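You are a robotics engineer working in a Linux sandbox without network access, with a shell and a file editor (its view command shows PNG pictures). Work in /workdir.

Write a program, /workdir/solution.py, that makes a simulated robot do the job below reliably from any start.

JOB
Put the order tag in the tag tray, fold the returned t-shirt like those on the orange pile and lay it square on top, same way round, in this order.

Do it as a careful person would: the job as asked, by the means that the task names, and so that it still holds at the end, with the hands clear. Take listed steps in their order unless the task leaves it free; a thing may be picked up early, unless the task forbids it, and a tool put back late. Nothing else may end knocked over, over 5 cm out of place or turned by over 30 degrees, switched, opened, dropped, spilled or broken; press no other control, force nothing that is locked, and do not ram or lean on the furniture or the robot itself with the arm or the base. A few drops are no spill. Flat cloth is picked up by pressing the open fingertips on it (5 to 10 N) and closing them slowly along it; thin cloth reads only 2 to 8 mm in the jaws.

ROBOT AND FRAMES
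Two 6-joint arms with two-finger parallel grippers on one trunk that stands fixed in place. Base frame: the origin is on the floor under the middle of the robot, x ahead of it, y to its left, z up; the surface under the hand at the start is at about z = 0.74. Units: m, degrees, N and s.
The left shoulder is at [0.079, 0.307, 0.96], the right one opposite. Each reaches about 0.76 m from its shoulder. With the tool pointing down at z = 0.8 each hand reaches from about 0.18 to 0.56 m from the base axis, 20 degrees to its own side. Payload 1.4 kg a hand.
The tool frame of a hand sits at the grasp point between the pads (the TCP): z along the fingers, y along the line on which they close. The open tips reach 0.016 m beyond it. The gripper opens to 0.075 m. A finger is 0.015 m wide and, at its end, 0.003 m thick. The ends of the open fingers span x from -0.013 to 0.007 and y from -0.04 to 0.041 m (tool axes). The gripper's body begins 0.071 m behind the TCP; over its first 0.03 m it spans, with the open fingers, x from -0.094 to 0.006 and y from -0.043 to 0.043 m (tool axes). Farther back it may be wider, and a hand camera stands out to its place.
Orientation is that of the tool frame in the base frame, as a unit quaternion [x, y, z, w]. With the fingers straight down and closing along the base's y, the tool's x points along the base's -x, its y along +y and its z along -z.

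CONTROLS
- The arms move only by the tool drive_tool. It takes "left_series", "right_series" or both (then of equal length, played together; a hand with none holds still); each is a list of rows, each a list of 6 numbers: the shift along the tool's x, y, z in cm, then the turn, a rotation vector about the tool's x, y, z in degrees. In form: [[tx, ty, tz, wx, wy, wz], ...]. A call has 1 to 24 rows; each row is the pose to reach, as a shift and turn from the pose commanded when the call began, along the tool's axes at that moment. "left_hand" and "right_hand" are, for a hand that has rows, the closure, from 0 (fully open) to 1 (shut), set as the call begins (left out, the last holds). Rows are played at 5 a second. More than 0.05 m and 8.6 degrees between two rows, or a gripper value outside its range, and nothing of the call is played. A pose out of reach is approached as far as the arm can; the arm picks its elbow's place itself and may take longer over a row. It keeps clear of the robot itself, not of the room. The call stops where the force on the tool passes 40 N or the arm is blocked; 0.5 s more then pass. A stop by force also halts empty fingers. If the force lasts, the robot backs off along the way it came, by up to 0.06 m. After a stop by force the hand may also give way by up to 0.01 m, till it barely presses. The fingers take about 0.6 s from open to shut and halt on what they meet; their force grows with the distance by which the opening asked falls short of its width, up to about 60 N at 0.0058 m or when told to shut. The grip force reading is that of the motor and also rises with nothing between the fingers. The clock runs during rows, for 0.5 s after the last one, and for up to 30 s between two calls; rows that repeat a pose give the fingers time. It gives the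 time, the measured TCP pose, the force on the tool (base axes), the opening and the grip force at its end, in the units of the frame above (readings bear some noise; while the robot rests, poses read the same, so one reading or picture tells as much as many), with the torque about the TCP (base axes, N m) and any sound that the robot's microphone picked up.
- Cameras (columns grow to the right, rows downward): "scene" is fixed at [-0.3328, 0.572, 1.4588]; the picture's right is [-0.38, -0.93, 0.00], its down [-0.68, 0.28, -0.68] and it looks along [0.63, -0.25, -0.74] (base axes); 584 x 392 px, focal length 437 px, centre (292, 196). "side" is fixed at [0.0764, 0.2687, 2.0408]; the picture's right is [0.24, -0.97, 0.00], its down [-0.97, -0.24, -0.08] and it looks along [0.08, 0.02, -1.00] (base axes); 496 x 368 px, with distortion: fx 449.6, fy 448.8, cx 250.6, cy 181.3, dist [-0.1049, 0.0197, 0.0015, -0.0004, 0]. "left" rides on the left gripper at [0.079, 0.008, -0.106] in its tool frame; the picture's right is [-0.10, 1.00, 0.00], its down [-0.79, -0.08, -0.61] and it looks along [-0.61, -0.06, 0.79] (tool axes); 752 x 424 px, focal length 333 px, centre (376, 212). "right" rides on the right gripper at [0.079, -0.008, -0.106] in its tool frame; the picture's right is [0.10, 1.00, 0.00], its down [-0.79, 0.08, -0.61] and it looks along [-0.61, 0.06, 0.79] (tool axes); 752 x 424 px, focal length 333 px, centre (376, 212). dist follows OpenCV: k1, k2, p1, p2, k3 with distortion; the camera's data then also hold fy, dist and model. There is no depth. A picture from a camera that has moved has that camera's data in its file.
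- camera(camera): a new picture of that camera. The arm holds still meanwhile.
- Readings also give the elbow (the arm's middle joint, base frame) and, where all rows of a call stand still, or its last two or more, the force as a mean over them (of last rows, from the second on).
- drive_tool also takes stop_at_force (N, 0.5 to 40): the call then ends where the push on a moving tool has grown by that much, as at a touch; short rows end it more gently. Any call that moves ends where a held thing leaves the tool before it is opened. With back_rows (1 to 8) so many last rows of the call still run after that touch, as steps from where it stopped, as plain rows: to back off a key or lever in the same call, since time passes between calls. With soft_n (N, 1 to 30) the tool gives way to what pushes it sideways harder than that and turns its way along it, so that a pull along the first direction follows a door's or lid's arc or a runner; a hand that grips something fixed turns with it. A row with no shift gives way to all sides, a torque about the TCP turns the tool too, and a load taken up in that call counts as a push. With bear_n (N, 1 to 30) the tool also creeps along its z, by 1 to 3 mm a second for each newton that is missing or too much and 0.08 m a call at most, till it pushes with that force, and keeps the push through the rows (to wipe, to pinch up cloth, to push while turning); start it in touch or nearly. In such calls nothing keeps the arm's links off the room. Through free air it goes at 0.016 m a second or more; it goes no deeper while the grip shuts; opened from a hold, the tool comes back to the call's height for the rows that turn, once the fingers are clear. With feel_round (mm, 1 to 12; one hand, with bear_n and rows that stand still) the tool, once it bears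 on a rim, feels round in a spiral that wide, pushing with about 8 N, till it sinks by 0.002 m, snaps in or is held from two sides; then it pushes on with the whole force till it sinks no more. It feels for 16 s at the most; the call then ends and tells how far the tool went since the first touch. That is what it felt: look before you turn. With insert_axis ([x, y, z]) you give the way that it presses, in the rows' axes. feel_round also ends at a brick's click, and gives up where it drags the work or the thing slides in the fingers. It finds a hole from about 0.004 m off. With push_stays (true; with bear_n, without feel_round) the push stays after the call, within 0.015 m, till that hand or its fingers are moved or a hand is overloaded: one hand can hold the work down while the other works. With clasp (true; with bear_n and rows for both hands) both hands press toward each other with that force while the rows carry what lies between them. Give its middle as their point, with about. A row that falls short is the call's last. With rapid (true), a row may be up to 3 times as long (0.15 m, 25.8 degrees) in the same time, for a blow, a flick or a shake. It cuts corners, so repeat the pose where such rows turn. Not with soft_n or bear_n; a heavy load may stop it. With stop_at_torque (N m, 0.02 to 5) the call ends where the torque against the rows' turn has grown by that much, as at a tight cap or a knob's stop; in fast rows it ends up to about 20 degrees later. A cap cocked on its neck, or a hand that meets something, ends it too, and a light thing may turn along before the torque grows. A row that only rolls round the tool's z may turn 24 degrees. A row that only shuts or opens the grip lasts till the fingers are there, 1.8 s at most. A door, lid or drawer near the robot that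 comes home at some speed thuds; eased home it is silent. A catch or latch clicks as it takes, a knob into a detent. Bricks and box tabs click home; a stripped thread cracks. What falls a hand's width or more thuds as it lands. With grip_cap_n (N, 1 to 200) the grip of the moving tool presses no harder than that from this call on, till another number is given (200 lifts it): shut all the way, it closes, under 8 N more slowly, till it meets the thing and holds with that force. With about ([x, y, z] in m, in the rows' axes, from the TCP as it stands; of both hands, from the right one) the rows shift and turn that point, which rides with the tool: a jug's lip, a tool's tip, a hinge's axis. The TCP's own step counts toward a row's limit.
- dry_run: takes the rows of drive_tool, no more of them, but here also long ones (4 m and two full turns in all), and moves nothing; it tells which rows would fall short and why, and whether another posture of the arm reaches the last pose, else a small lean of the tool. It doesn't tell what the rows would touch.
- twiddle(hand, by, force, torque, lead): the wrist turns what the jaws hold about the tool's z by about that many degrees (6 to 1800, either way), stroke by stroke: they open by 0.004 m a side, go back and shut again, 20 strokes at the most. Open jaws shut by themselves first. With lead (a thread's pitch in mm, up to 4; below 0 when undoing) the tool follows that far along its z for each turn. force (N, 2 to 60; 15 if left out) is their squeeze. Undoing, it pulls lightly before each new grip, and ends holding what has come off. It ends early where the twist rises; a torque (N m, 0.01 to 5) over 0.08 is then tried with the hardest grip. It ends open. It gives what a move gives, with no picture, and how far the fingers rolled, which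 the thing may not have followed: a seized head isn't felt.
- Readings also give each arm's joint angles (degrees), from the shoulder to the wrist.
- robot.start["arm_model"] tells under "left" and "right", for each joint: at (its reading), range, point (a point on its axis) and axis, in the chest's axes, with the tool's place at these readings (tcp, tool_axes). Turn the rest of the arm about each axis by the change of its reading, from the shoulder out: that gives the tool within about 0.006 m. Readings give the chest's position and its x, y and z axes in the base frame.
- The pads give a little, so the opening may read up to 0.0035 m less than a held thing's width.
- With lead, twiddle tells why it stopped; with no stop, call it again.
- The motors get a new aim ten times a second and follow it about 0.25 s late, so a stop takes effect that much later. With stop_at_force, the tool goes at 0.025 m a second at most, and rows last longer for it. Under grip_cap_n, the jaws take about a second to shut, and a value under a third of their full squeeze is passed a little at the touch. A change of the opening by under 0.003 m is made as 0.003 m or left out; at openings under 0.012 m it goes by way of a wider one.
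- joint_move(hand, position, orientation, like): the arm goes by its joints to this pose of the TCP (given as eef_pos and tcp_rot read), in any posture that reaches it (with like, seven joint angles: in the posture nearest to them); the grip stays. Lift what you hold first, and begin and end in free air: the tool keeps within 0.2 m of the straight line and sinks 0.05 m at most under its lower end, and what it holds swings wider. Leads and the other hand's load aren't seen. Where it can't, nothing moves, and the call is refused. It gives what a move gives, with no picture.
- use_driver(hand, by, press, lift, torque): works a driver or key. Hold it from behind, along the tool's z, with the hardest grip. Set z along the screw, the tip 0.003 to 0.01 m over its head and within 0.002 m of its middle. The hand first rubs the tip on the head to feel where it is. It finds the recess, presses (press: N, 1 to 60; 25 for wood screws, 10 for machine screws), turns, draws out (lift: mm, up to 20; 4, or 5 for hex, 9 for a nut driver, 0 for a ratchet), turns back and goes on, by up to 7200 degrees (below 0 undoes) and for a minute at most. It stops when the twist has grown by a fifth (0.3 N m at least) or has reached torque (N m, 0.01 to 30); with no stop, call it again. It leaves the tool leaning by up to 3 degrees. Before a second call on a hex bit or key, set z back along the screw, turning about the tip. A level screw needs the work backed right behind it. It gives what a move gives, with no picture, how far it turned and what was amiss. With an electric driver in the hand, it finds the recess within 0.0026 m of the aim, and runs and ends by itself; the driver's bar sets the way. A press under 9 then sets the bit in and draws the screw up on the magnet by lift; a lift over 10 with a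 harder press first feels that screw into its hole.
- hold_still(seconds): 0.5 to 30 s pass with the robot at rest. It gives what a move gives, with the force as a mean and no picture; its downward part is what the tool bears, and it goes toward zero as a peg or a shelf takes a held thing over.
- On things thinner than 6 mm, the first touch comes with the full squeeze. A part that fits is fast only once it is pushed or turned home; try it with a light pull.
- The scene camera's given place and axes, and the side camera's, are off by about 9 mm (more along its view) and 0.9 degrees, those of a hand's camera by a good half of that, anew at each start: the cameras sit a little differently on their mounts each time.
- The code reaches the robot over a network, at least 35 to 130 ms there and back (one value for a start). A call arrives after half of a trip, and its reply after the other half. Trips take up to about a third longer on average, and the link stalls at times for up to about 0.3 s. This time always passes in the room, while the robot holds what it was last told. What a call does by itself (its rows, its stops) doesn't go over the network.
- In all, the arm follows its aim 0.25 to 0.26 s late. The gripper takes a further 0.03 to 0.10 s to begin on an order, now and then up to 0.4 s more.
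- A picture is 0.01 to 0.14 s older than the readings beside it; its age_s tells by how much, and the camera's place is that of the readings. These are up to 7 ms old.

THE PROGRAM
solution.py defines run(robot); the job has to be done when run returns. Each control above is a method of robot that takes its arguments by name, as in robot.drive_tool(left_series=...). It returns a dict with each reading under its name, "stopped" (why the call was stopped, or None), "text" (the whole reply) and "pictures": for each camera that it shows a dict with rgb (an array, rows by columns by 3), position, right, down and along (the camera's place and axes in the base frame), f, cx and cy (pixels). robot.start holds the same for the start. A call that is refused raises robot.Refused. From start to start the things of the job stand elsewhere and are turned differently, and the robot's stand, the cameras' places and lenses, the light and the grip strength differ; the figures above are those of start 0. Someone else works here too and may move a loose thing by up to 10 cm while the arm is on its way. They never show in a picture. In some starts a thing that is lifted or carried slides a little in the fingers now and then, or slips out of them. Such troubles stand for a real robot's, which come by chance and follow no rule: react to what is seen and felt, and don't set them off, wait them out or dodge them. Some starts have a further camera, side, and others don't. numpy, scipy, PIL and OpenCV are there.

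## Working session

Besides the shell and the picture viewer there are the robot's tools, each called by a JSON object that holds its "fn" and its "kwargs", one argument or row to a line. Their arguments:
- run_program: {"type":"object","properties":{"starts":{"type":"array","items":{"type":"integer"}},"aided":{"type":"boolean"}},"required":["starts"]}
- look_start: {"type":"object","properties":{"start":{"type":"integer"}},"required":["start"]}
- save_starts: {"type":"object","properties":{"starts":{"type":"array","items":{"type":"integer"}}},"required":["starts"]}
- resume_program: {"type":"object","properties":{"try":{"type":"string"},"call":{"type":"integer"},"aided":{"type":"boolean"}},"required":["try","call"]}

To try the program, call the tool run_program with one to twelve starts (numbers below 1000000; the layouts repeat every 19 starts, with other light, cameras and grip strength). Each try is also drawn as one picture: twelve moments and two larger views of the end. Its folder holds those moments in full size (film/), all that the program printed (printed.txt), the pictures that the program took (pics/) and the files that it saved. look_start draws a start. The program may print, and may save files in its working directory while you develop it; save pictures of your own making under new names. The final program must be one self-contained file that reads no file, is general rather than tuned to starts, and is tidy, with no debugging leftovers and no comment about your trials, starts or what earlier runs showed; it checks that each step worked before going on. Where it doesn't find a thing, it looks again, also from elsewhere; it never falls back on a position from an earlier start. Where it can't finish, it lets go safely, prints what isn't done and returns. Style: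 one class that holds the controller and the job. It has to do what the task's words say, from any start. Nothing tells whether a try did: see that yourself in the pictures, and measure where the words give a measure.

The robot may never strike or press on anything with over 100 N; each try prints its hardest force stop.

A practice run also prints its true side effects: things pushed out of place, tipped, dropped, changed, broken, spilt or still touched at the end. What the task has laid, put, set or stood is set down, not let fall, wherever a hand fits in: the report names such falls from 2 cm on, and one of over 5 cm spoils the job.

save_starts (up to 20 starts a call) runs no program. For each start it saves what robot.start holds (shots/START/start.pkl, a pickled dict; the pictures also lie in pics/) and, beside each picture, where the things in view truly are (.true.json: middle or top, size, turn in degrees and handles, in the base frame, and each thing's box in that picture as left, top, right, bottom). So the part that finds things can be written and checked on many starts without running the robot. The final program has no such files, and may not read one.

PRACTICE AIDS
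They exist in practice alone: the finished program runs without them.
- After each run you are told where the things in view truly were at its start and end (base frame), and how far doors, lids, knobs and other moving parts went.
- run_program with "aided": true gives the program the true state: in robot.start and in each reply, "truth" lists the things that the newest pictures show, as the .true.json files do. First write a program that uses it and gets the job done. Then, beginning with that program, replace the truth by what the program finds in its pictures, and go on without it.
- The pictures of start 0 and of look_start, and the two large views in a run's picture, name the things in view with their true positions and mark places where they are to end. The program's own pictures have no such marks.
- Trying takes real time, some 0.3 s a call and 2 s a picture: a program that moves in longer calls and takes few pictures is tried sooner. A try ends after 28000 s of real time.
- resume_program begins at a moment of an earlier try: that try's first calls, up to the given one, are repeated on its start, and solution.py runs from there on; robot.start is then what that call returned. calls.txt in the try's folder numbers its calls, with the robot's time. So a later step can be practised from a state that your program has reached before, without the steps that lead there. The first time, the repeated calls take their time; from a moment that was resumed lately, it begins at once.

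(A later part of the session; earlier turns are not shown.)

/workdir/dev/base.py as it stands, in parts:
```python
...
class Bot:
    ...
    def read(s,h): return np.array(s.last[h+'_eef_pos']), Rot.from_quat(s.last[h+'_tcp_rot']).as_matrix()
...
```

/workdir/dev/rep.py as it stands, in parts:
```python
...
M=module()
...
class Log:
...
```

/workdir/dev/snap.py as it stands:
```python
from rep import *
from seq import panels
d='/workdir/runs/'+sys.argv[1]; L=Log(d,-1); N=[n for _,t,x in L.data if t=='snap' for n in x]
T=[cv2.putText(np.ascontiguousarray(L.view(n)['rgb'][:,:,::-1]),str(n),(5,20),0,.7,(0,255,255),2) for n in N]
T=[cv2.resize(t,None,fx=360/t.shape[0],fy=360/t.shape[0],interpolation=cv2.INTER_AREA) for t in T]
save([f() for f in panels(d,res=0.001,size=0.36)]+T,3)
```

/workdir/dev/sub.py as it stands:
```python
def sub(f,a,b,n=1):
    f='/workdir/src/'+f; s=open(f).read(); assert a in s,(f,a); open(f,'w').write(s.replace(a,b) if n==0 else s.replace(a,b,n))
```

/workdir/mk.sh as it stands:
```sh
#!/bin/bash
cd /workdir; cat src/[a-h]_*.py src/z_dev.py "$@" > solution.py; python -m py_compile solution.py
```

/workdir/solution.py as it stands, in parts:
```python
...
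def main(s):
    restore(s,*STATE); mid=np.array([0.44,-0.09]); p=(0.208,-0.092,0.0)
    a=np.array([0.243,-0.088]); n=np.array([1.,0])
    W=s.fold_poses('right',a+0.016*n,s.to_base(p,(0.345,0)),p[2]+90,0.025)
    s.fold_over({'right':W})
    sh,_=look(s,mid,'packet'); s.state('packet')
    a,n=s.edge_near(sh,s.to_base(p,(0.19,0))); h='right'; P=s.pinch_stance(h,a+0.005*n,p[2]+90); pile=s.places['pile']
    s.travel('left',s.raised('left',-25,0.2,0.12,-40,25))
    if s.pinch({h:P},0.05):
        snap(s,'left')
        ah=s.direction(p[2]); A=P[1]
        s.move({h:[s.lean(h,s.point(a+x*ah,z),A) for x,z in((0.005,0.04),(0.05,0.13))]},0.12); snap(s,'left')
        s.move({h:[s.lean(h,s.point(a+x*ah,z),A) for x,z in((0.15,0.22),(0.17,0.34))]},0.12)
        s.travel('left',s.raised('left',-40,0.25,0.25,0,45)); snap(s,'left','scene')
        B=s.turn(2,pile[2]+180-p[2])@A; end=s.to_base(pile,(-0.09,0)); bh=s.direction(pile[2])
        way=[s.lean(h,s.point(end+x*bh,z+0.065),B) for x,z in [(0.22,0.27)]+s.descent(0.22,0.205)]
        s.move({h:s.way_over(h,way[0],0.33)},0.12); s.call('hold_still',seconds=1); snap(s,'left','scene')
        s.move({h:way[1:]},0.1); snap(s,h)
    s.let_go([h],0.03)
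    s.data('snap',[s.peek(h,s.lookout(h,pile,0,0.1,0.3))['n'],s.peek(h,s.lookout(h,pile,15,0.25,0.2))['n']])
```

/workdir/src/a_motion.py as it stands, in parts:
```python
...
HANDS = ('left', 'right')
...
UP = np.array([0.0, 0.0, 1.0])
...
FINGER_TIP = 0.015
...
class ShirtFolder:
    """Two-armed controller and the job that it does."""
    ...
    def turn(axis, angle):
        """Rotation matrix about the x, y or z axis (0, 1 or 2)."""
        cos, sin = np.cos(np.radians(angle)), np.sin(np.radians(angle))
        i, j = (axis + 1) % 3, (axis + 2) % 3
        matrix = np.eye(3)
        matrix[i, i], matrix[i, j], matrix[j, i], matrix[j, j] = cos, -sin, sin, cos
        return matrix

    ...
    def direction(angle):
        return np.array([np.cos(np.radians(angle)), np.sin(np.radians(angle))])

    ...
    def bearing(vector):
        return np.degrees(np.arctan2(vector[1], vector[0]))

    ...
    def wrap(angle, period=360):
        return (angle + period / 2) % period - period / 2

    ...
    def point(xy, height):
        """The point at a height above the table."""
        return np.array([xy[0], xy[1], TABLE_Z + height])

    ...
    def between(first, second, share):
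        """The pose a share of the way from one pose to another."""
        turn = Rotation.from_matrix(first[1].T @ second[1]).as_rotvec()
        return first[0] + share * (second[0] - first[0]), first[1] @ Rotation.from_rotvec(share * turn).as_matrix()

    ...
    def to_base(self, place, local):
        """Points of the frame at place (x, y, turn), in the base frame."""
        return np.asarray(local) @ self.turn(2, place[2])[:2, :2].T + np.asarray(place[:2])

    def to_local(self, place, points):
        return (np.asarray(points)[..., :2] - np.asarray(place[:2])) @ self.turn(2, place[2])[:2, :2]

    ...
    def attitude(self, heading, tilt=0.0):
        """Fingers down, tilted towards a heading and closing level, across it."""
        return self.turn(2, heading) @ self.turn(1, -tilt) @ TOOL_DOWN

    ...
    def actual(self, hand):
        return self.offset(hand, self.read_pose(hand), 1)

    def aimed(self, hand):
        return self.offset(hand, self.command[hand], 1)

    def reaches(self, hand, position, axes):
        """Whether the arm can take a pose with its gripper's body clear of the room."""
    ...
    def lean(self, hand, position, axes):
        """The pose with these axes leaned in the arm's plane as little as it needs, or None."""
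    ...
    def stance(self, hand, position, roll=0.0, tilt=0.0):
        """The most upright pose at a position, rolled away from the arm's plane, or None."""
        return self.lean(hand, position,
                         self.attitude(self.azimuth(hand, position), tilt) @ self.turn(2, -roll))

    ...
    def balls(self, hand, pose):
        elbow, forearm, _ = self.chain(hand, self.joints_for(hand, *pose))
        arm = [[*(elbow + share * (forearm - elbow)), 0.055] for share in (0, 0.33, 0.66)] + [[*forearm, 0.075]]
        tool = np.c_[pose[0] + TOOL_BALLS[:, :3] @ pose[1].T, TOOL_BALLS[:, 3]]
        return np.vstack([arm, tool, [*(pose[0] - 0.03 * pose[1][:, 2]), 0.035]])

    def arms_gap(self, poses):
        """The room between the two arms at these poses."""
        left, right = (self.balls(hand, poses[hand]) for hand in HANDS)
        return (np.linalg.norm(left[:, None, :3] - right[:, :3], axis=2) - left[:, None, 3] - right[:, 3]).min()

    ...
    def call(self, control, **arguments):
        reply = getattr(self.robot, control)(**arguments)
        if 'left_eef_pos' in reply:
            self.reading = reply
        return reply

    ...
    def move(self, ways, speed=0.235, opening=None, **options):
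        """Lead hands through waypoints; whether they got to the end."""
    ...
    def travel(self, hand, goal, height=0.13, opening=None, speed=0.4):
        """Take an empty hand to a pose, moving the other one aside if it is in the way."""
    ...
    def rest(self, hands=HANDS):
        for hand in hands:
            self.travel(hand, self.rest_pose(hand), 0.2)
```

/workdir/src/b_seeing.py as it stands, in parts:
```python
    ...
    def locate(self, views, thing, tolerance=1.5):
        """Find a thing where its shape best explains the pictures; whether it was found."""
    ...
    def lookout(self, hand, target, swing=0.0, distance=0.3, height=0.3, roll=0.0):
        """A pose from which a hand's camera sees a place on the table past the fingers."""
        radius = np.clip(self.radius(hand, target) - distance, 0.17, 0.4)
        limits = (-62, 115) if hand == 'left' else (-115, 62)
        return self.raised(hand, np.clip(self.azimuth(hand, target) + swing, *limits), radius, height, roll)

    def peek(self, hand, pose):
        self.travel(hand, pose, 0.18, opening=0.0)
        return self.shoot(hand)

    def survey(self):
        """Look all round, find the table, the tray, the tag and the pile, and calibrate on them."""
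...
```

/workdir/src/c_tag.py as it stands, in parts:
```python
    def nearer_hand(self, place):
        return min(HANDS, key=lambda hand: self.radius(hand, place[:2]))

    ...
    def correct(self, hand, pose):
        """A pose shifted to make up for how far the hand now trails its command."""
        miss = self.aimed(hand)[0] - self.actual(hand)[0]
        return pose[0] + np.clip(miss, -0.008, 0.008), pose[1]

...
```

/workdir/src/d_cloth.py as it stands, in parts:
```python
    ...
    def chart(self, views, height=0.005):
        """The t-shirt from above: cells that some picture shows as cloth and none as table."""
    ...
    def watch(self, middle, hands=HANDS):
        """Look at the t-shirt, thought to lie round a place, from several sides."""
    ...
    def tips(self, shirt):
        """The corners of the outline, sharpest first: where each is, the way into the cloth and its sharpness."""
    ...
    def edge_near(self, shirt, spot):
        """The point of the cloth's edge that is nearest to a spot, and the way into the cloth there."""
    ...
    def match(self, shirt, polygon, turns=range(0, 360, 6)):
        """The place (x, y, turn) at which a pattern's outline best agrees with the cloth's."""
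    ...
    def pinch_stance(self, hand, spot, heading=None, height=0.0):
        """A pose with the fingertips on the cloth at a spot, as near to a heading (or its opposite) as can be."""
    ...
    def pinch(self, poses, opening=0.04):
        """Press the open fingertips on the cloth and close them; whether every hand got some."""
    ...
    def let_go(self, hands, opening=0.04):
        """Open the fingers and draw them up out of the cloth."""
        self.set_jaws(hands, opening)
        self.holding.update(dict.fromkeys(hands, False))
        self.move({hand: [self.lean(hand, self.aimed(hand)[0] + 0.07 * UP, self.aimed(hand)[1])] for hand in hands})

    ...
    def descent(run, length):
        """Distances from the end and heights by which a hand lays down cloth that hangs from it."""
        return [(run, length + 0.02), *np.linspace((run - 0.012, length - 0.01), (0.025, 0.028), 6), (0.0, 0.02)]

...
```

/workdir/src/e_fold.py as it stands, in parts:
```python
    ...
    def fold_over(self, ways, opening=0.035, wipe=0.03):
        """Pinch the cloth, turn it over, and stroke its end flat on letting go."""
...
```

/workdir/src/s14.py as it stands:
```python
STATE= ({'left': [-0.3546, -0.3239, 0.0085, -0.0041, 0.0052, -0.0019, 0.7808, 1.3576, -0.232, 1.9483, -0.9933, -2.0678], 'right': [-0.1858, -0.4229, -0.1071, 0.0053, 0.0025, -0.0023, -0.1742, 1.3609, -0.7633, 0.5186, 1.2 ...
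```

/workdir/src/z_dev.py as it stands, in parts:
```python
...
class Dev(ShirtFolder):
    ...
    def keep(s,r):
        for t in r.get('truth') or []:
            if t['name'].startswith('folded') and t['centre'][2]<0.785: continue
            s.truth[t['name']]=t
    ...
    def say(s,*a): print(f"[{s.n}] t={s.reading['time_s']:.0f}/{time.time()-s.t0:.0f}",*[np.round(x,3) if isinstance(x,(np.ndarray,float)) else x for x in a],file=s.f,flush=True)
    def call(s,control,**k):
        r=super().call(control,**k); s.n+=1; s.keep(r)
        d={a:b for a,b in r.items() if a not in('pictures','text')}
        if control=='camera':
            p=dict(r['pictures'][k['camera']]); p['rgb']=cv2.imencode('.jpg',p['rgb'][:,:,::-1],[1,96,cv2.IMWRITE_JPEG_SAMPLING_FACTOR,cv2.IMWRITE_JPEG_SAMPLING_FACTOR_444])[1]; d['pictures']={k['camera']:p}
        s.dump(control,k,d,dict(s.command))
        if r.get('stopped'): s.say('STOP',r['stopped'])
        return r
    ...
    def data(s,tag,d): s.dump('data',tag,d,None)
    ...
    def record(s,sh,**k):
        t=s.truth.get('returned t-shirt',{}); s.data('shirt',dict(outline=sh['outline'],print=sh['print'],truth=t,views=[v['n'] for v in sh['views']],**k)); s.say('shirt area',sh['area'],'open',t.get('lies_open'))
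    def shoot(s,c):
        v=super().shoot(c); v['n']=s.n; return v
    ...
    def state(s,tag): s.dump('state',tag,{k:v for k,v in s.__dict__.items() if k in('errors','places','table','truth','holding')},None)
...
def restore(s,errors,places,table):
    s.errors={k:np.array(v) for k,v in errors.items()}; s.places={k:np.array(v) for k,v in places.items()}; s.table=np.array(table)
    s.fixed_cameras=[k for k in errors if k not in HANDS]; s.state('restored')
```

```bash
cd /workdir; export OMP_NUM_THREADS=1; cat >> src/e_fold.py <<'E'

    def close_stances(self, spots, height=0.0, headings=None):
        """Poses with level fingertips at two spots close together that leave the arms room, or None."""
        options = {}
        for hand, spot in spots.items():
            azimuth = self.azimuth(hand, spot)
            wish = azimuth if headings is None else headings[hand]
            options[hand] = []
            for heading, tilt in itertools.product(azimuth + np.arange(-105, 106, 15), range(-32, 41, 8)):
                axes = self.attitude(heading, tilt)
                pose = self.point(spot, height) - FINGER_TIP * axes[:, 2], axes
                if all(self.reaches(hand, pose[0] + rise * UP, axes) for rise in (-0.004, 0.04)):
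                    options[hand].append((abs(self.wrap(heading - wish)) + abs(tilt), pose, self.balls(hand, pose)))
        if not all(options.values()):
            return None
        left, right = (np.array([option[2] for option in options[hand]]) for hand in HANDS)
        left, right = left[:, None, :, None], right[None, :, None]
        gaps = (np.linalg.norm(left[..., :3] - right[..., :3], axis=-1) - left[..., 3] - right[..., 3]).min(axis=(2, 3))
        costs = np.add.outer(*([option[0] for option in options[hand]] for hand in HANDS))
        best = np.unravel_index((costs - 8000 * np.minimum(gaps, 0.03)).argmin(), gaps.shape)
        return {hand: options[hand][index][1] for hand, index in zip(HANDS, best)} if gaps[best] > 0.012 else None

    def hinge(self, hand, first, last):
        rise = 0.42 * np.linalg.norm(last[0] - first[0]) * UP
        return [first, *(self.lean(hand, position + lift * rise, axes) for share, lift in (
            (0.04, 0.2), (0.2, 0.65), (0.4, 1.0), (0.6, 1.0), (0.8, 0.6)) for position, axes in [self.between(first, last, share)]), last]
E
cat > src/x4.py <<'E'
def look(s,mid,tag,poly=None,turn=None):
    sh=ShirtFolder.watch(s,mid); p=s.match(sh,poly,*([] if turn is None else [turn+np.arange(-12,13,4)])) if poly is not None else None
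    s.record(sh,tag=tag,model=s.to_base(p,poly) if poly is not None else None); return sh,p
def snap(s,*c): s.data('snap',[s.shoot(x)['n'] for x in c])
def half(s):
    p=(0.208,-0.088,0.0)
    F=s.close_stances(dict(zip(HANDS,s.to_base(p,[(0.056,0.075),(0.05,-0.075)]))),0,{'left':-90,'right':90})
    G=s.close_stances(dict(zip(HANDS,s.to_base(p,[(0.36,0.075),(0.36,-0.075)]))),0.025)
    W={h:s.hinge(h,F[h],G[h]) for h in HANDS}
    return W
def main(s):
    restore(s,*STATE); mid=np.array([0.44,-0.09]); p=(0.208,-0.088,0.0); pile=s.places['pile']
    s.fold_over(half(s),wipe=0.02)
    sh,_=look(s,mid,'packet'); s.state('packet')
    t=min(s.tips(sh),key=lambda t:t['at'][0]+t['at'][1]); h='right'
    a=t['at']+0.012*t['inward']; P=s.pinch_stance(h,a,s.bearing(t['inward'])+90)
    if s.pinch({h:P},0.05):
        end=s.to_base(pile,(-0.095,-0.08)); d=s.direction(pile[2]+40); s.say(a,end)
        path=[(a+[0.0,-0.02],0.03),(end+0.33*d+[-0.02,0],0.035),(end+0.29*d,0.085),(end+0.22*d,0.09)]; s.say(path)
        s.move({h:[s.lean(h,s.point(*q),P[1]) for q in path]},0.08); snap(s,h,'side')
        s.move({h:[s.lean(h,s.point(end+0.11*d,0.088),P[1])]},0.08); snap(s,h)
        s.move({h:[s.lean(h,s.point(end,0.085),P[1])]},0.08); snap(s,h)
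    s.let_go([h],0.03)
    s.data('snap',[s.peek(h,s.lookout(h,pile,0,0.1,0.3))['n'],s.peek(h,s.lookout(h,pile,15,0.25,0.2))['n']]); s.rest([h]); snap(s,'side')
    s.say(s.truth['folded orange t-shirt'])
    A=s.attitude(pile[2]+90,20); s.places.pop('pile')
    s.travel(h,(s.point(s.to_base(pile,(0,-0.15)),0.021),A),0.15,0.06,0.2)
    s.move({h:[(s.point(s.to_base(pile,(0,-0.04)),0.021),A)]},0.05,stop_at_force=15); s.say(s.reading['right_wrist_force'],s.actual(h)[0]-s.aimed(h)[0])
    s.move({h:[(s.point(s.to_base(pile,(0,-0.15)),0.05),A)]}); s.data('snap',[s.peek(h,s.lookout(h,pile,0,0.1,0.3))['n']])
E
./mk.sh src/s14.py src/x4.py; python - <<'E'
import sys; sys.path.insert(0,'dev')
from rep import *
L=Log('runs/016_start14',-1); b=L.b
W=M.half(b)
for i in range(7): print([ (np.round(W[h][i][0],3),round(b.bearing(W[h][i][1][:,1])-90),np.round(W[h][i][1][:,2],2)) for h in W],b.arms_gap({h:W[h][i] for h in W}))
pile=b.places.pop('pile'); A=b.attitude(pile[2]+90,20); print([b.reaches('right',b.point(b.to_base(pile,(0,v)),0.021),A) for v in(-.15,-.04)])
E
```

```text
[(array([ 0.266, -0.005,  0.753]), -102, array([-0.11, -0.52, -0.85])), (array([ 0.258, -0.163,  0.755]), 80, array([ 0.,  0., -1.]))] 0.03479619562706482
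[(array([ 0.277, -0.005,  0.779]), -100, array([-0.09, -0.53, -0.85])), (array([ 0.27 , -0.163,  0.782]), 77, array([ 0.01,  0.01, -1.  ]))] 0.03889661571140396
[(array([ 0.325, -0.005,  0.838]), -91, array([ 0.  , -0.55, -0.83])), (array([ 0.319, -0.163,  0.844]), 67, array([ 0.04,  0.04, -1.  ]))] 0.05106102137706488
[(array([ 0.384, -0.006,  0.887]), -80, array([ 0.12, -0.56, -0.82])), (array([ 0.38 , -0.163,  0.894]), 54, array([ 0.1 ,  0.07, -0.99]))] 0.04055328494912176
[(array([ 0.443, -0.006,  0.892]), -69, array([ 0.23, -0.55, -0.8 ])), (array([ 0.442, -0.164,  0.899]), 41, array([ 0.15,  0.08, -0.99]))] 0.03406300051072893
[(array([ 0.502, -0.006,  0.847]), -58, array([ 0.34, -0.52, -0.78])), (array([ 0.503, -0.164,  0.852]), 28, array([ 0.21,  0.08, -0.97]))] 0.032113009271960063
[(array([ 0.561, -0.006,  0.776]), -47, array([ 0.44, -0.47, -0.77])), (array([ 0.564, -0.164,  0.779]), 15, array([ 0.27,  0.07, -0.96]))] 0.03326892149032891
[False, False]
```

```bash
cd /workdir; export OMP_NUM_THREADS=1; python - <<'E'
s=open('src/x4.py').read()
i=s.index("    A=s.attitude(pile[2]+90,20)")
s=s[:i]+'''    s.places.pop('pile'); Q=lambda v,z:s.stance(h,s.point(s.to_base(pile,(0,v)),z))
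    s.travel(h,Q(-0.15,0.021),0.15,0.0,0.2)
    s.move({h:[Q(-0.03,0.021)]},0.05,stop_at_force=15); s.say(s.reading['right_wrist_force'],s.actual(h)[0]-s.aimed(h)[0])
    s.move({h:[Q(-0.15,0.05)]}); s.data('snap',[s.peek(h,s.lookout(h,pile,0,0.1,0.3))['n']])
'''
open('src/x4.py','w').write(s)
E
./mk.sh src/s14.py src/x4.py
```

```text
(no output)
```

{"fn": "resume_program", "kwargs": {
  "try": "016_start14",
  "call": 279,
  "aided": true
}}

```text
start 14: the program ran to its end; ended at 487 s after 49 calls; force stops 0; side effects: rn pile was pushed out of place; picture: runs/018_start14/film.png
truly, at the start (base frame, m): order tag middle [0.307, 0.264, 0.749], turned -46.0 degrees; tray top [0.52, 0.24, 0.744], turned -90.0 degrees; returned t-shirt middle [0.52, -0.15, 0.762], its own corners (two of the hem, then the upper outer ends) [[0.465, -0.158, 0.743], [0.525, -0.146, 0.742], [0.533, -0.219, 0.741], [0.51, -0.027, 0.741]], the middle of its top edge [0.574, -0.13, 0.742], 22% lying open; tag tray middle [0.52, 0.24, 0.757], turned -90.0 degrees; folded orange t-shirt middle [0.431, -0.463, 0.792], turned -66.0 degrees; folded orange t-shirt middle [0.437, -0.473, 0.771], turned -65.0 degrees; folded orange t-shirt middle [0.44, -0.463, 0.75], turned -68.0 degrees
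truly, at the end (base frame, m): order tag middle [0.518, 0.245, 0.753], turned -96.0 degrees; tray top [0.52, 0.24, 0.744], turned -90.0 degrees; returned t-shirt middle [0.37, -0.363, 0.802], its own corners (two of the hem, then the upper outer ends) [[0.47, -0.4, 0.811], [0.447, -0.281, 0.808], [0.375, -0.361, 0.813], [0.364, -0.371, 0.825]], the middle of its top edge [0.471, -0.315, 0.804], 26% lying open; folded orange t-shirt middle [0.389, -0.4, 0.792], turned -70.0 degrees; folded orange t-shirt middle [0.416, -0.399, 0.771], turned -69.0 degrees; folded orange t-shirt middle [0.421, -0.4, 0.75], turned -72.0 degrees; ear plug box middle [0.38, 0.773, 0.783], turned -88.0 degrees
```

```bash
cd /workdir; export OMP_NUM_THREADS=1; cat runs/018_start14/trace.txt | cut -c1-200; cd dev; python snap.py 018_start14
```

```text
[7] t=423/64 pinch left [ 0.266 -0.005] miss [-0. -2.  8.] tilt 32 w 0.005 F [0.3, 3.0, 6.4]
[7] t=423/64 pinch right [ 0.258 -0.163] miss [ 5. -1.  5.] tilt 0 w 0.004 F [0.7, 0.3, 7.3]
[24] t=446/111 shirt area 0.04 open 0.27
[29] t=458/147 pinch right [ 0.447 -0.185] miss [5. 5. 0.] tilt 0 w 0.008 F [1.7, 1.0, 6.1]
[29] t=458/147 [ 0.447 -0.185] [ 0.357 -0.571]
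[29] t=458/147 [(array([ 0.44714799, -0.20536121]), 0.03), (array([ 0.49697101, -0.28255387]), 0.035), (array([ 0.49759719, -0.31754894]), 0.085), (array([ 0.463693  , -0.37879032]), 0.09)]
[44] t=474/213 {'name': 'folded orange t-shirt', 'centre': [0.419, -0.488, 0.792], 'size': [0.189, 0.229, 0.021], 'yaw': -67.0, 'tilt': 0, 'foot_top_z': [0.782, 0.802]}
[46] t=484/250 [2.0, -0.6, 0.1] [ 0.001 -0.005 -0.001]
[49] t=487/253 end
```

View /workdir/tmp/m.png

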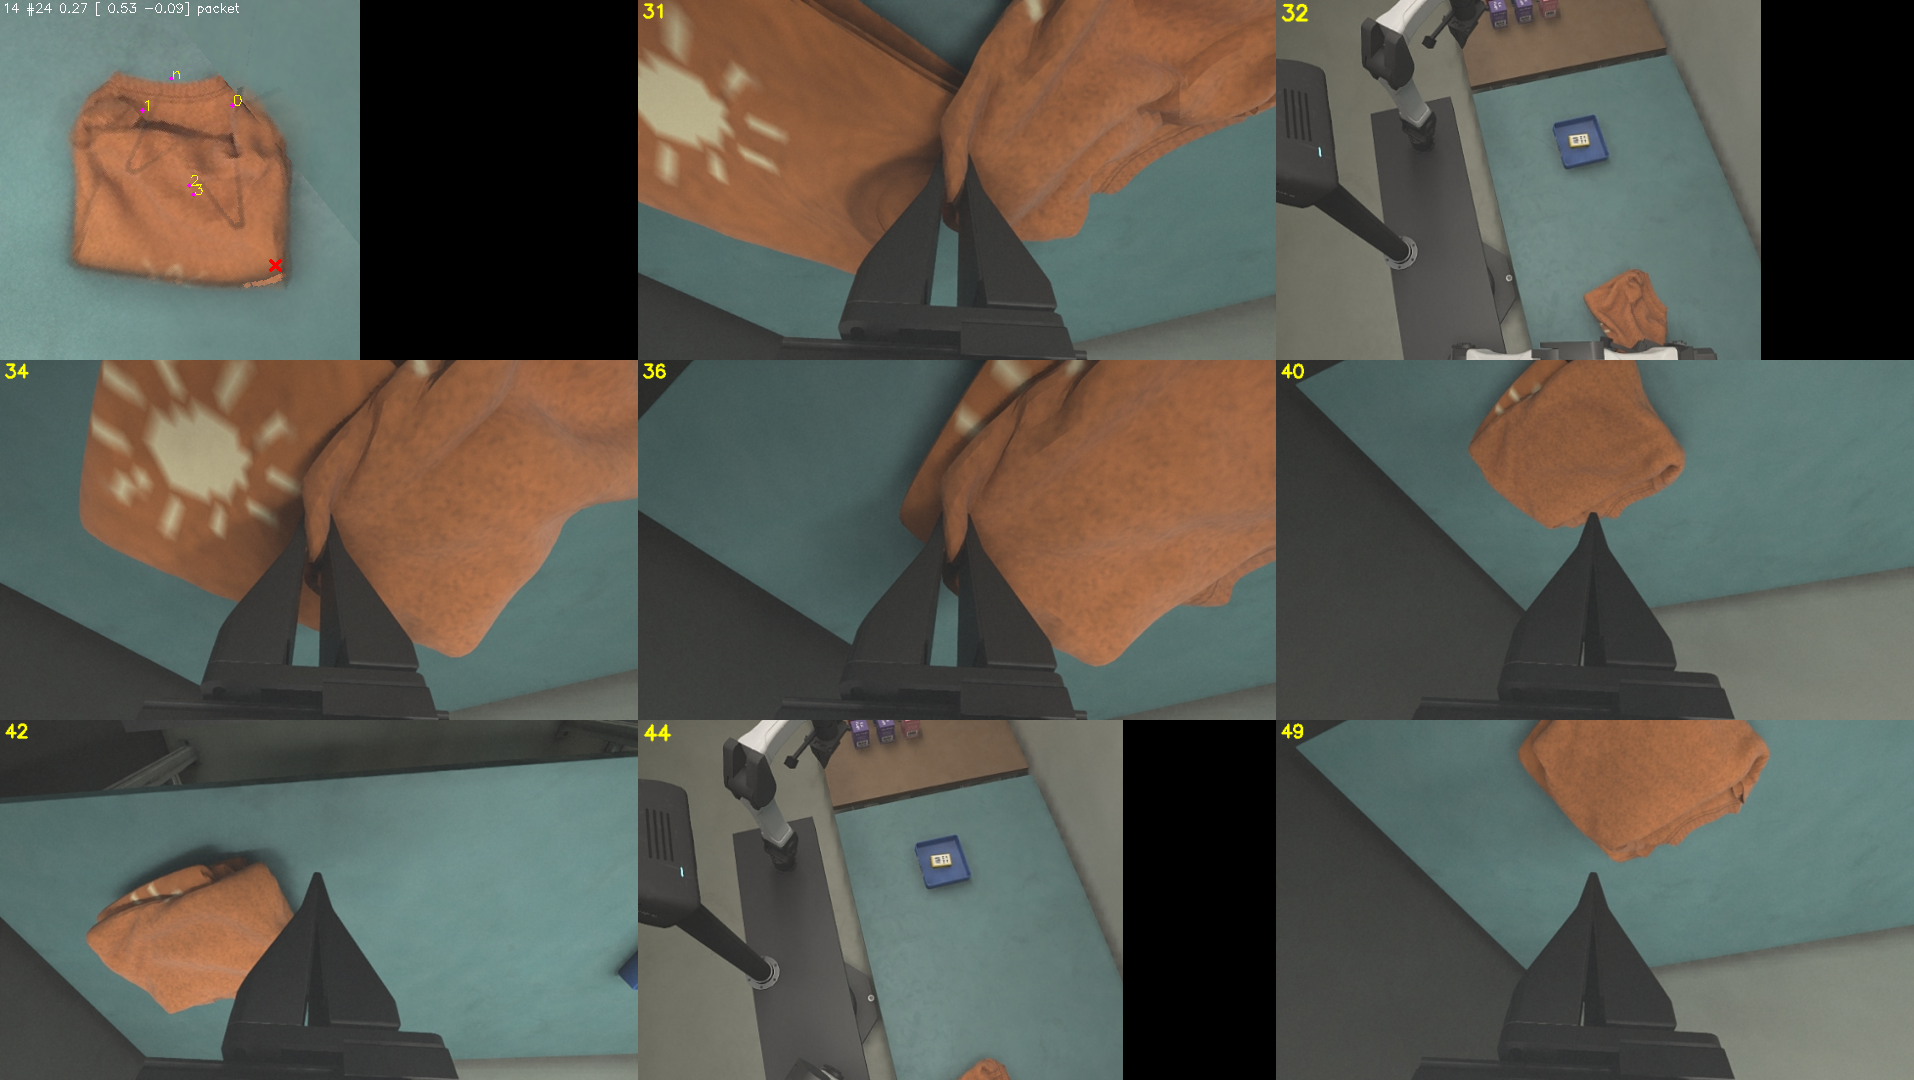

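```bash
cd /workdir; export OMP_NUM_THREADS=1; cat > src/x5.py <<'E'
def look(s,mid,tag,poly=None,turn=None):
    sh=ShirtFolder.watch(s,mid); p=s.match(sh,poly,*([] if turn is None else [turn+np.arange(-12,13,4)])) if poly is not None else None
    s.record(sh,tag=tag,model=s.to_base(p,poly) if poly is not None else None); return sh,p
def snap(s,*c): s.data('snap',[s.shoot(x)['n'] for x in c])
def plan(s,A,inward,end,out):
    F=s.close_stances(A,0,{'left':-90,'right':90}); mid=(A['left']+A['right'])/2; w=np.linalg.norm(A['left']-A['right'])+0.004
    G=s.close_stances({h:end+[0,k*w/2] for h,k in zip(HANDS,(1,-1))},0.015,{'left':-90,'right':90})
    up={h:[s.lean(h,F[h][0]+[x*inward,0,z],F[h][1]) for x,z in((0.005,0.03),(0.05,0.11),(0.14,0.19),(0.16,0.27))] for h in HANDS}
    down={h:[s.lean(h,G[h][0]+[x*out,0,z-0.02],G[h][1]) for x,z in [(0.23,0.27)]+s.descent(0.23,0.205)] for h in HANDS}
    return F,up,down
def main(s):
    restore(s,*STATE); mid=np.array([0.53,-0.09])
    sh,_=look(s,mid,'packet')
    for inward,end,out,guess in((1,np.array([0.53,-0.05]),-1,[(0.45,0.0),(0.43,-0.18)]),(-1,np.array([0.33,-0.05]),1,[(0.54,0.04),(0.54,-0.14)])):
        T=s.tips(sh); A={}
        for h,g,k in zip(HANDS,guess,(-1,1)):
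            t=min(T,key=lambda t:np.linalg.norm(t['at']-g)); a,n=s.edge_near(sh,t['at']+[0,k*0.018]); A[h]=a+[0.005*inward,0]
        F,up,down=plan(s,A,inward,end,out)
        if s.pinch(F,0.05):
            s.move(up,0.12); s.call('hold_still',seconds=1); snap(s,'scene','left')
            s.move(down,0.1)
        s.let_go(HANDS,0.035); sh,_=look(s,end+[0.1*out,0],'flipped')
E
./mk.sh src/s14.py src/x5.py; python - <<'E'
import sys; sys.path.insert(0,'dev')
from rep import *
L=Log('runs/016_start14',-1); b=L.b
for A,i,e,o in(({'left':np.array([0.45,-0.01]),'right':np.array([0.435,-0.17])},1,[0.53,-0.05],-1),({'left':np.array([0.535,0.03]),'right':np.array([0.535,-0.13])},-1,[0.33,-0.05],1)):
    F,up,down=M.plan(b,A,i,np.array(e),o)
    print([round(b.arms_gap({h:W[h][i] for h in W}),3) for W in(up,down) for i in range(len(W['left']))])
E
```

```text
[np.float64(0.032), np.float64(0.056), np.float64(0.091), np.float64(0.105), np.float64(0.049), np.float64(0.049), np.float64(0.048), np.float64(0.046), np.float64(0.043), np.float64(0.041), np.float64(0.04), np.float64(0.039), np.float64(0.038)]
[np.float64(0.033), np.float64(0.035), np.float64(0.038), np.float64(0.048), np.float64(0.1), np.float64(0.092), np.float64(0.086), np.float64(0.072), np.float64(0.046), np.float64(0.032), np.float64(0.033), np.float64(0.034), np.float64(0.035)]
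```

{"fn": "resume_program", "kwargs": {
  "try": "018_start14",
  "call": 303,
  "aided": true
}}

```text
start 14: the program ran to its end; ended at 549 s after 64 calls; force stops 0; side effects: none; picture: runs/019_start14/film.png
truly, at the start (base frame, m): order tag middle [0.307, 0.264, 0.749], turned -46.0 degrees; tray top [0.52, 0.24, 0.744], turned -90.0 degrees; returned t-shirt middle [0.52, -0.15, 0.762], its own corners (two of the hem, then the upper outer ends) [[0.465, -0.158, 0.743], [0.525, -0.146, 0.742], [0.533, -0.219, 0.741], [0.51, -0.027, 0.741]], the middle of its top edge [0.574, -0.13, 0.742], 22% lying open; tag tray middle [0.52, 0.24, 0.757], turned -90.0 degrees; folded orange t-shirt middle [0.431, -0.463, 0.792], turned -66.0 degrees; folded orange t-shirt middle [0.437, -0.473, 0.771], turned -65.0 degrees; folded orange t-shirt middle [0.44, -0.463, 0.75], turned -68.0 degrees
truly, at the end (base frame, m): order tag middle [0.518, 0.245, 0.753], turned -96.0 degrees; tray top [0.52, 0.24, 0.744], turned -90.0 degrees; returned t-shirt middle [0.417, -0.04, 0.751], its own corners (two of the hem, then the upper outer ends) [[0.508, -0.16, 0.742], [0.547, 0.076, 0.742], [0.483, 0.014, 0.754], [0.446, -0.08, 0.754]], the middle of its top edge [0.501, -0.021, 0.742], 38% lying open; folded orange t-shirt middle [0.431, -0.463, 0.792], turned -66.0 degrees; folded orange t-shirt middle [0.437, -0.473, 0.771], turned -65.0 degrees; folded orange t-shirt middle [0.44, -0.463, 0.75], turned -68.0 degrees; ear plug box middle [0.38, 0.773, 0.783], turned -88.0 degrees
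```

```bash
cd /workdir; export OMP_NUM_THREADS=1; cat runs/019_start14/trace.txt | cut -c1-200; cd dev; python snap.py 019_start14
```

```text
[12] t=460/10 shirt area 0.04 open 0.27
[18] t=472/43 pinch left [0.45  0.002] miss [ 5. -2. -1.] tilt 8 w 0.006 F [-3.1, 2.0, 6.4]
[18] t=472/43 pinch right [ 0.435 -0.181] miss [10.  5.  4.] tilt 24 w 0.006 F [0.7, 0.9, 6.2]
[38] t=508/183 shirt area 0.046 open 0.31
[44] t=520/209 pinch left [0.555 0.036] miss [ 2. -4.  1.] tilt 24 w 0.003 F [-5.9, 2.9, 5.4]
[44] t=520/209 pinch right [ 0.553 -0.139] miss [-4. -1.  2.] tilt 16 w 0.005 F [-5.0, -1.3, 7.8]
[64] t=549/300 shirt area 0.055 open 0.38
[64] t=549/300 end
```

View /workdir/tmp/m.png

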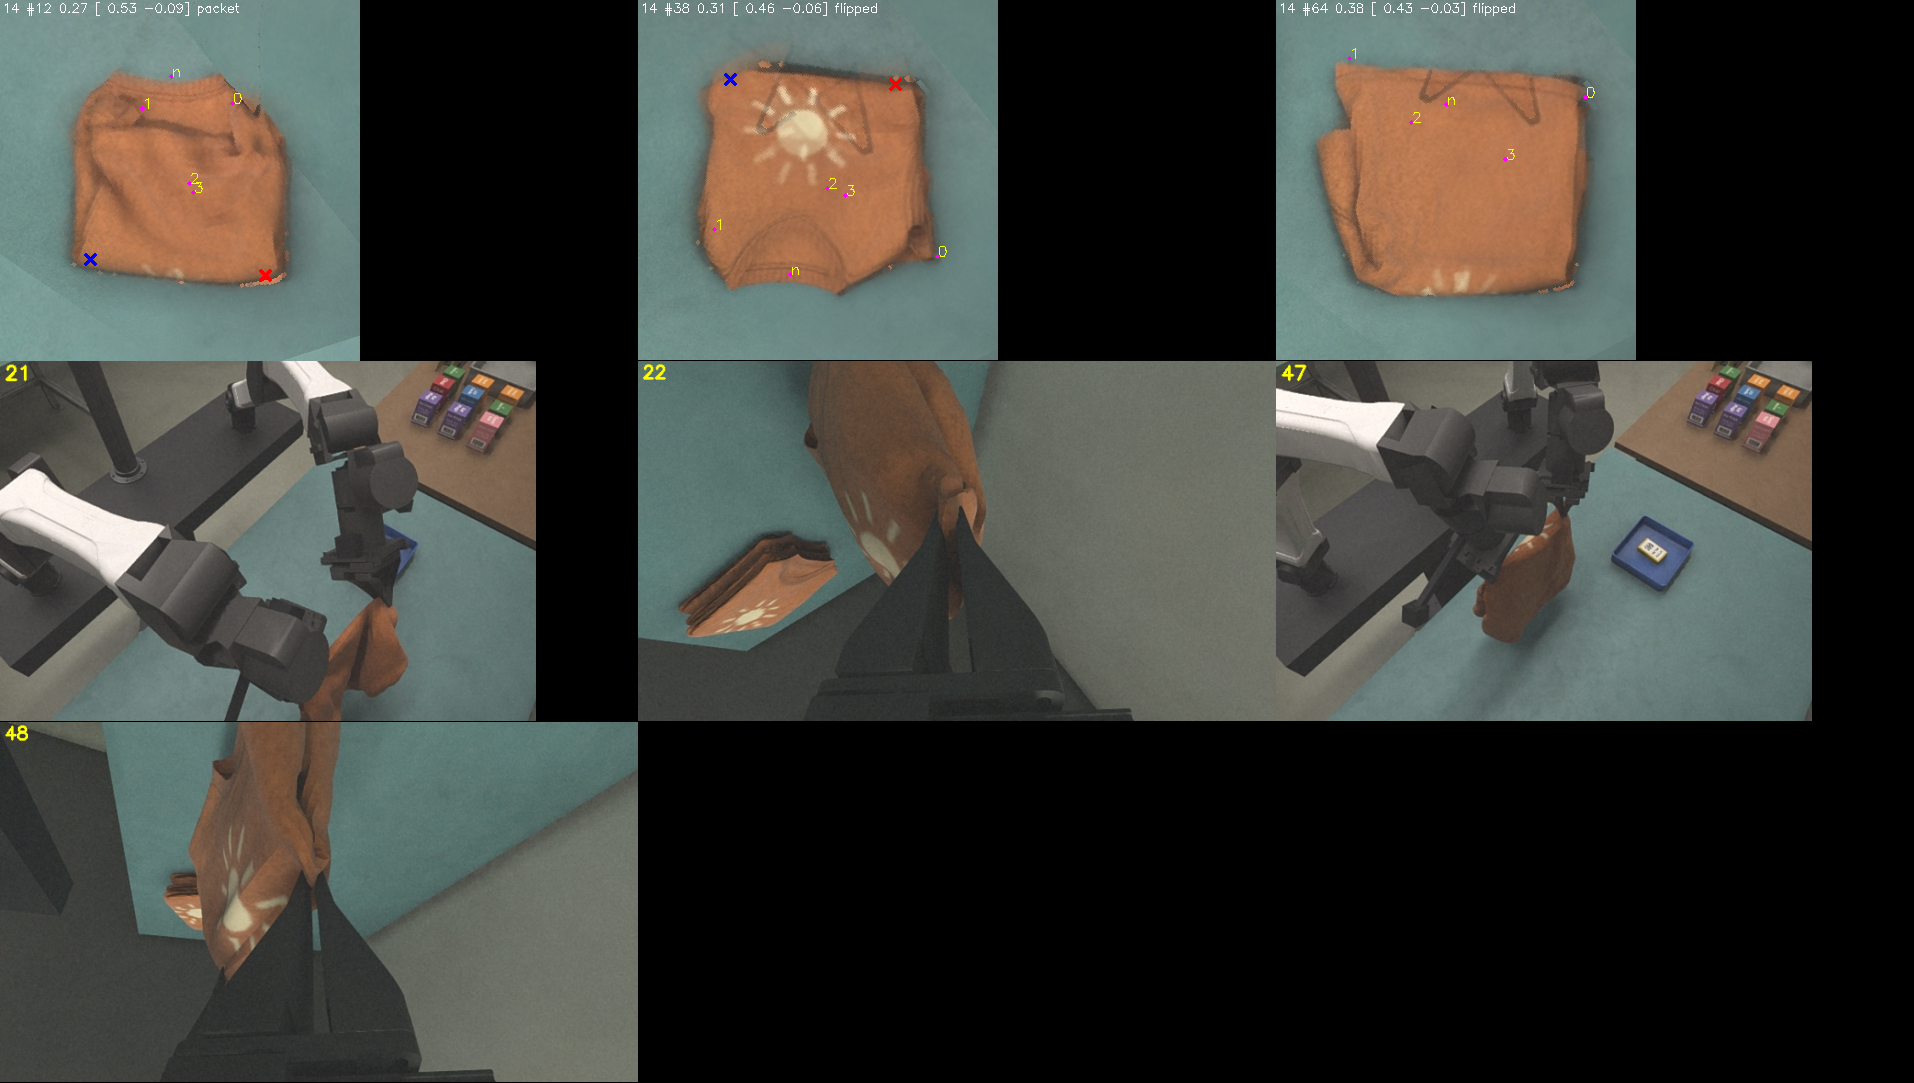

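```bash
cd /workdir; export OMP_NUM_THREADS=1; cat > src/f_pile.py <<'E'

    # ---------------------------------------------------------- sliding the pile

    def push_stance(self, hand, spot, way):
        """A pose in which only the shut fingertips, low over the table, lead along a direction; or None."""
        azimuth, options = self.azimuth(hand, spot), []
        forward = self.turn(2, way) @ self.turn(1, -24) @ self.turn(2, -way)
        for heading in azimuth + np.arange(-90, 91, 30):
            pose = self.lean(hand, self.point(spot, 0.021), forward @ self.attitude(heading))
            if pose is not None and pose[1][:2, 2] @ self.direction(way) > 0.15:
                options.append((pose[1][2, 2] + 0.2 * abs(pose[1][:2, 1] @ self.direction(way)), pose[1]))
        if not options:
            return None
        axes = min(options, key=lambda option: option[0])[1]
        return self.point(spot, 0.009) - FINGER_TIP * axes[:, 2], axes
E
cat > src/x6.py <<'E'
def tp(s):
    T=sorted([t for t in s.last if t['name'].startswith('folded')],key=lambda t:-t['centre'][2]); return [(*t['centre'][:2],t['yaw']+90) for t in T]
def look(s):
    pl=s.places['pile']; h=s.nearer_hand(pl); V=[]
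    for swing in(-10,10):
        V.append(s.peek(h,s.lookout(h,pl,swing,0.14,0.3,-2*swing)))
    s.last=s.lastreply.get('truth') or []
    s.locate(V,'pile'); s.say('pile',s.places['pile'],np.array(tp(s)).round(3).tolist()); s.data('pile',(s.places['pile'],tp(s),[v['n'] for v in V]))
def main(s):
    V=s.survey(); s.state('survey'); sh=s.chart(V); s.say(s.table,s.places['tray'],sh['middle']); look(s); home=s.places['pile']
    d=np.sign(s.to_local(home,(0.45,0))[1]); 
    for side,off,al,l in((-d,0,0,0.09),(d,0.04,0,0.05),(d,-0.06,0,0.06),(-d,0.0,20,0.02)):
        pl=s.places['pile']; c=s.to_base(pl,(off,side*0.094)); way=pl[2]-side*90+al; u=s.direction(way); h=s.nearer_hand(c)
        P=[s.push_stance(h,c+x*u,way) for x in(-0.035,l)]
        if not all(P): s.say('unreachable'); continue
        B=s.lean(h,P[0][0]+0.07*UP,P[0][1]); s.travel(h,B,0.13,0.0); s.move({h:[(P[0][0]+0.012*UP,P[0][1])]},0.15); s.move({h:[s.correct(h,P[0])]},0.08)
        E=s.correct(h,P[1]); s.move({h:[E]},0.08); tip=s.actual(h)[0]+FINGER_TIP*s.actual(h)[1][:,2]
        s.say('push',h,side,off,al,l,'miss',(s.actual(h)[0]-P[1][0])*1000,'z',P[1][1][:,2]); s.data('push',(pl,c,way,l,tip))
        s.move({h:[(E[0]-0.025*np.r_[u,0]+0.01*UP,E[1])]},0.15)
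        s.places['pile']=np.r_[pl[:2]+l*u,pl[2]]; look(s)
E
python - <<'E'
import sys; sys.path.insert(0,'dev')
from sub import sub
sub('z_dev.py',"s.n+=1; s.keep(r)","s.n+=1; s.keep(r); s.lastreply=r")
E
./mk.sh src/x6.py
```

```text
(no output)
```

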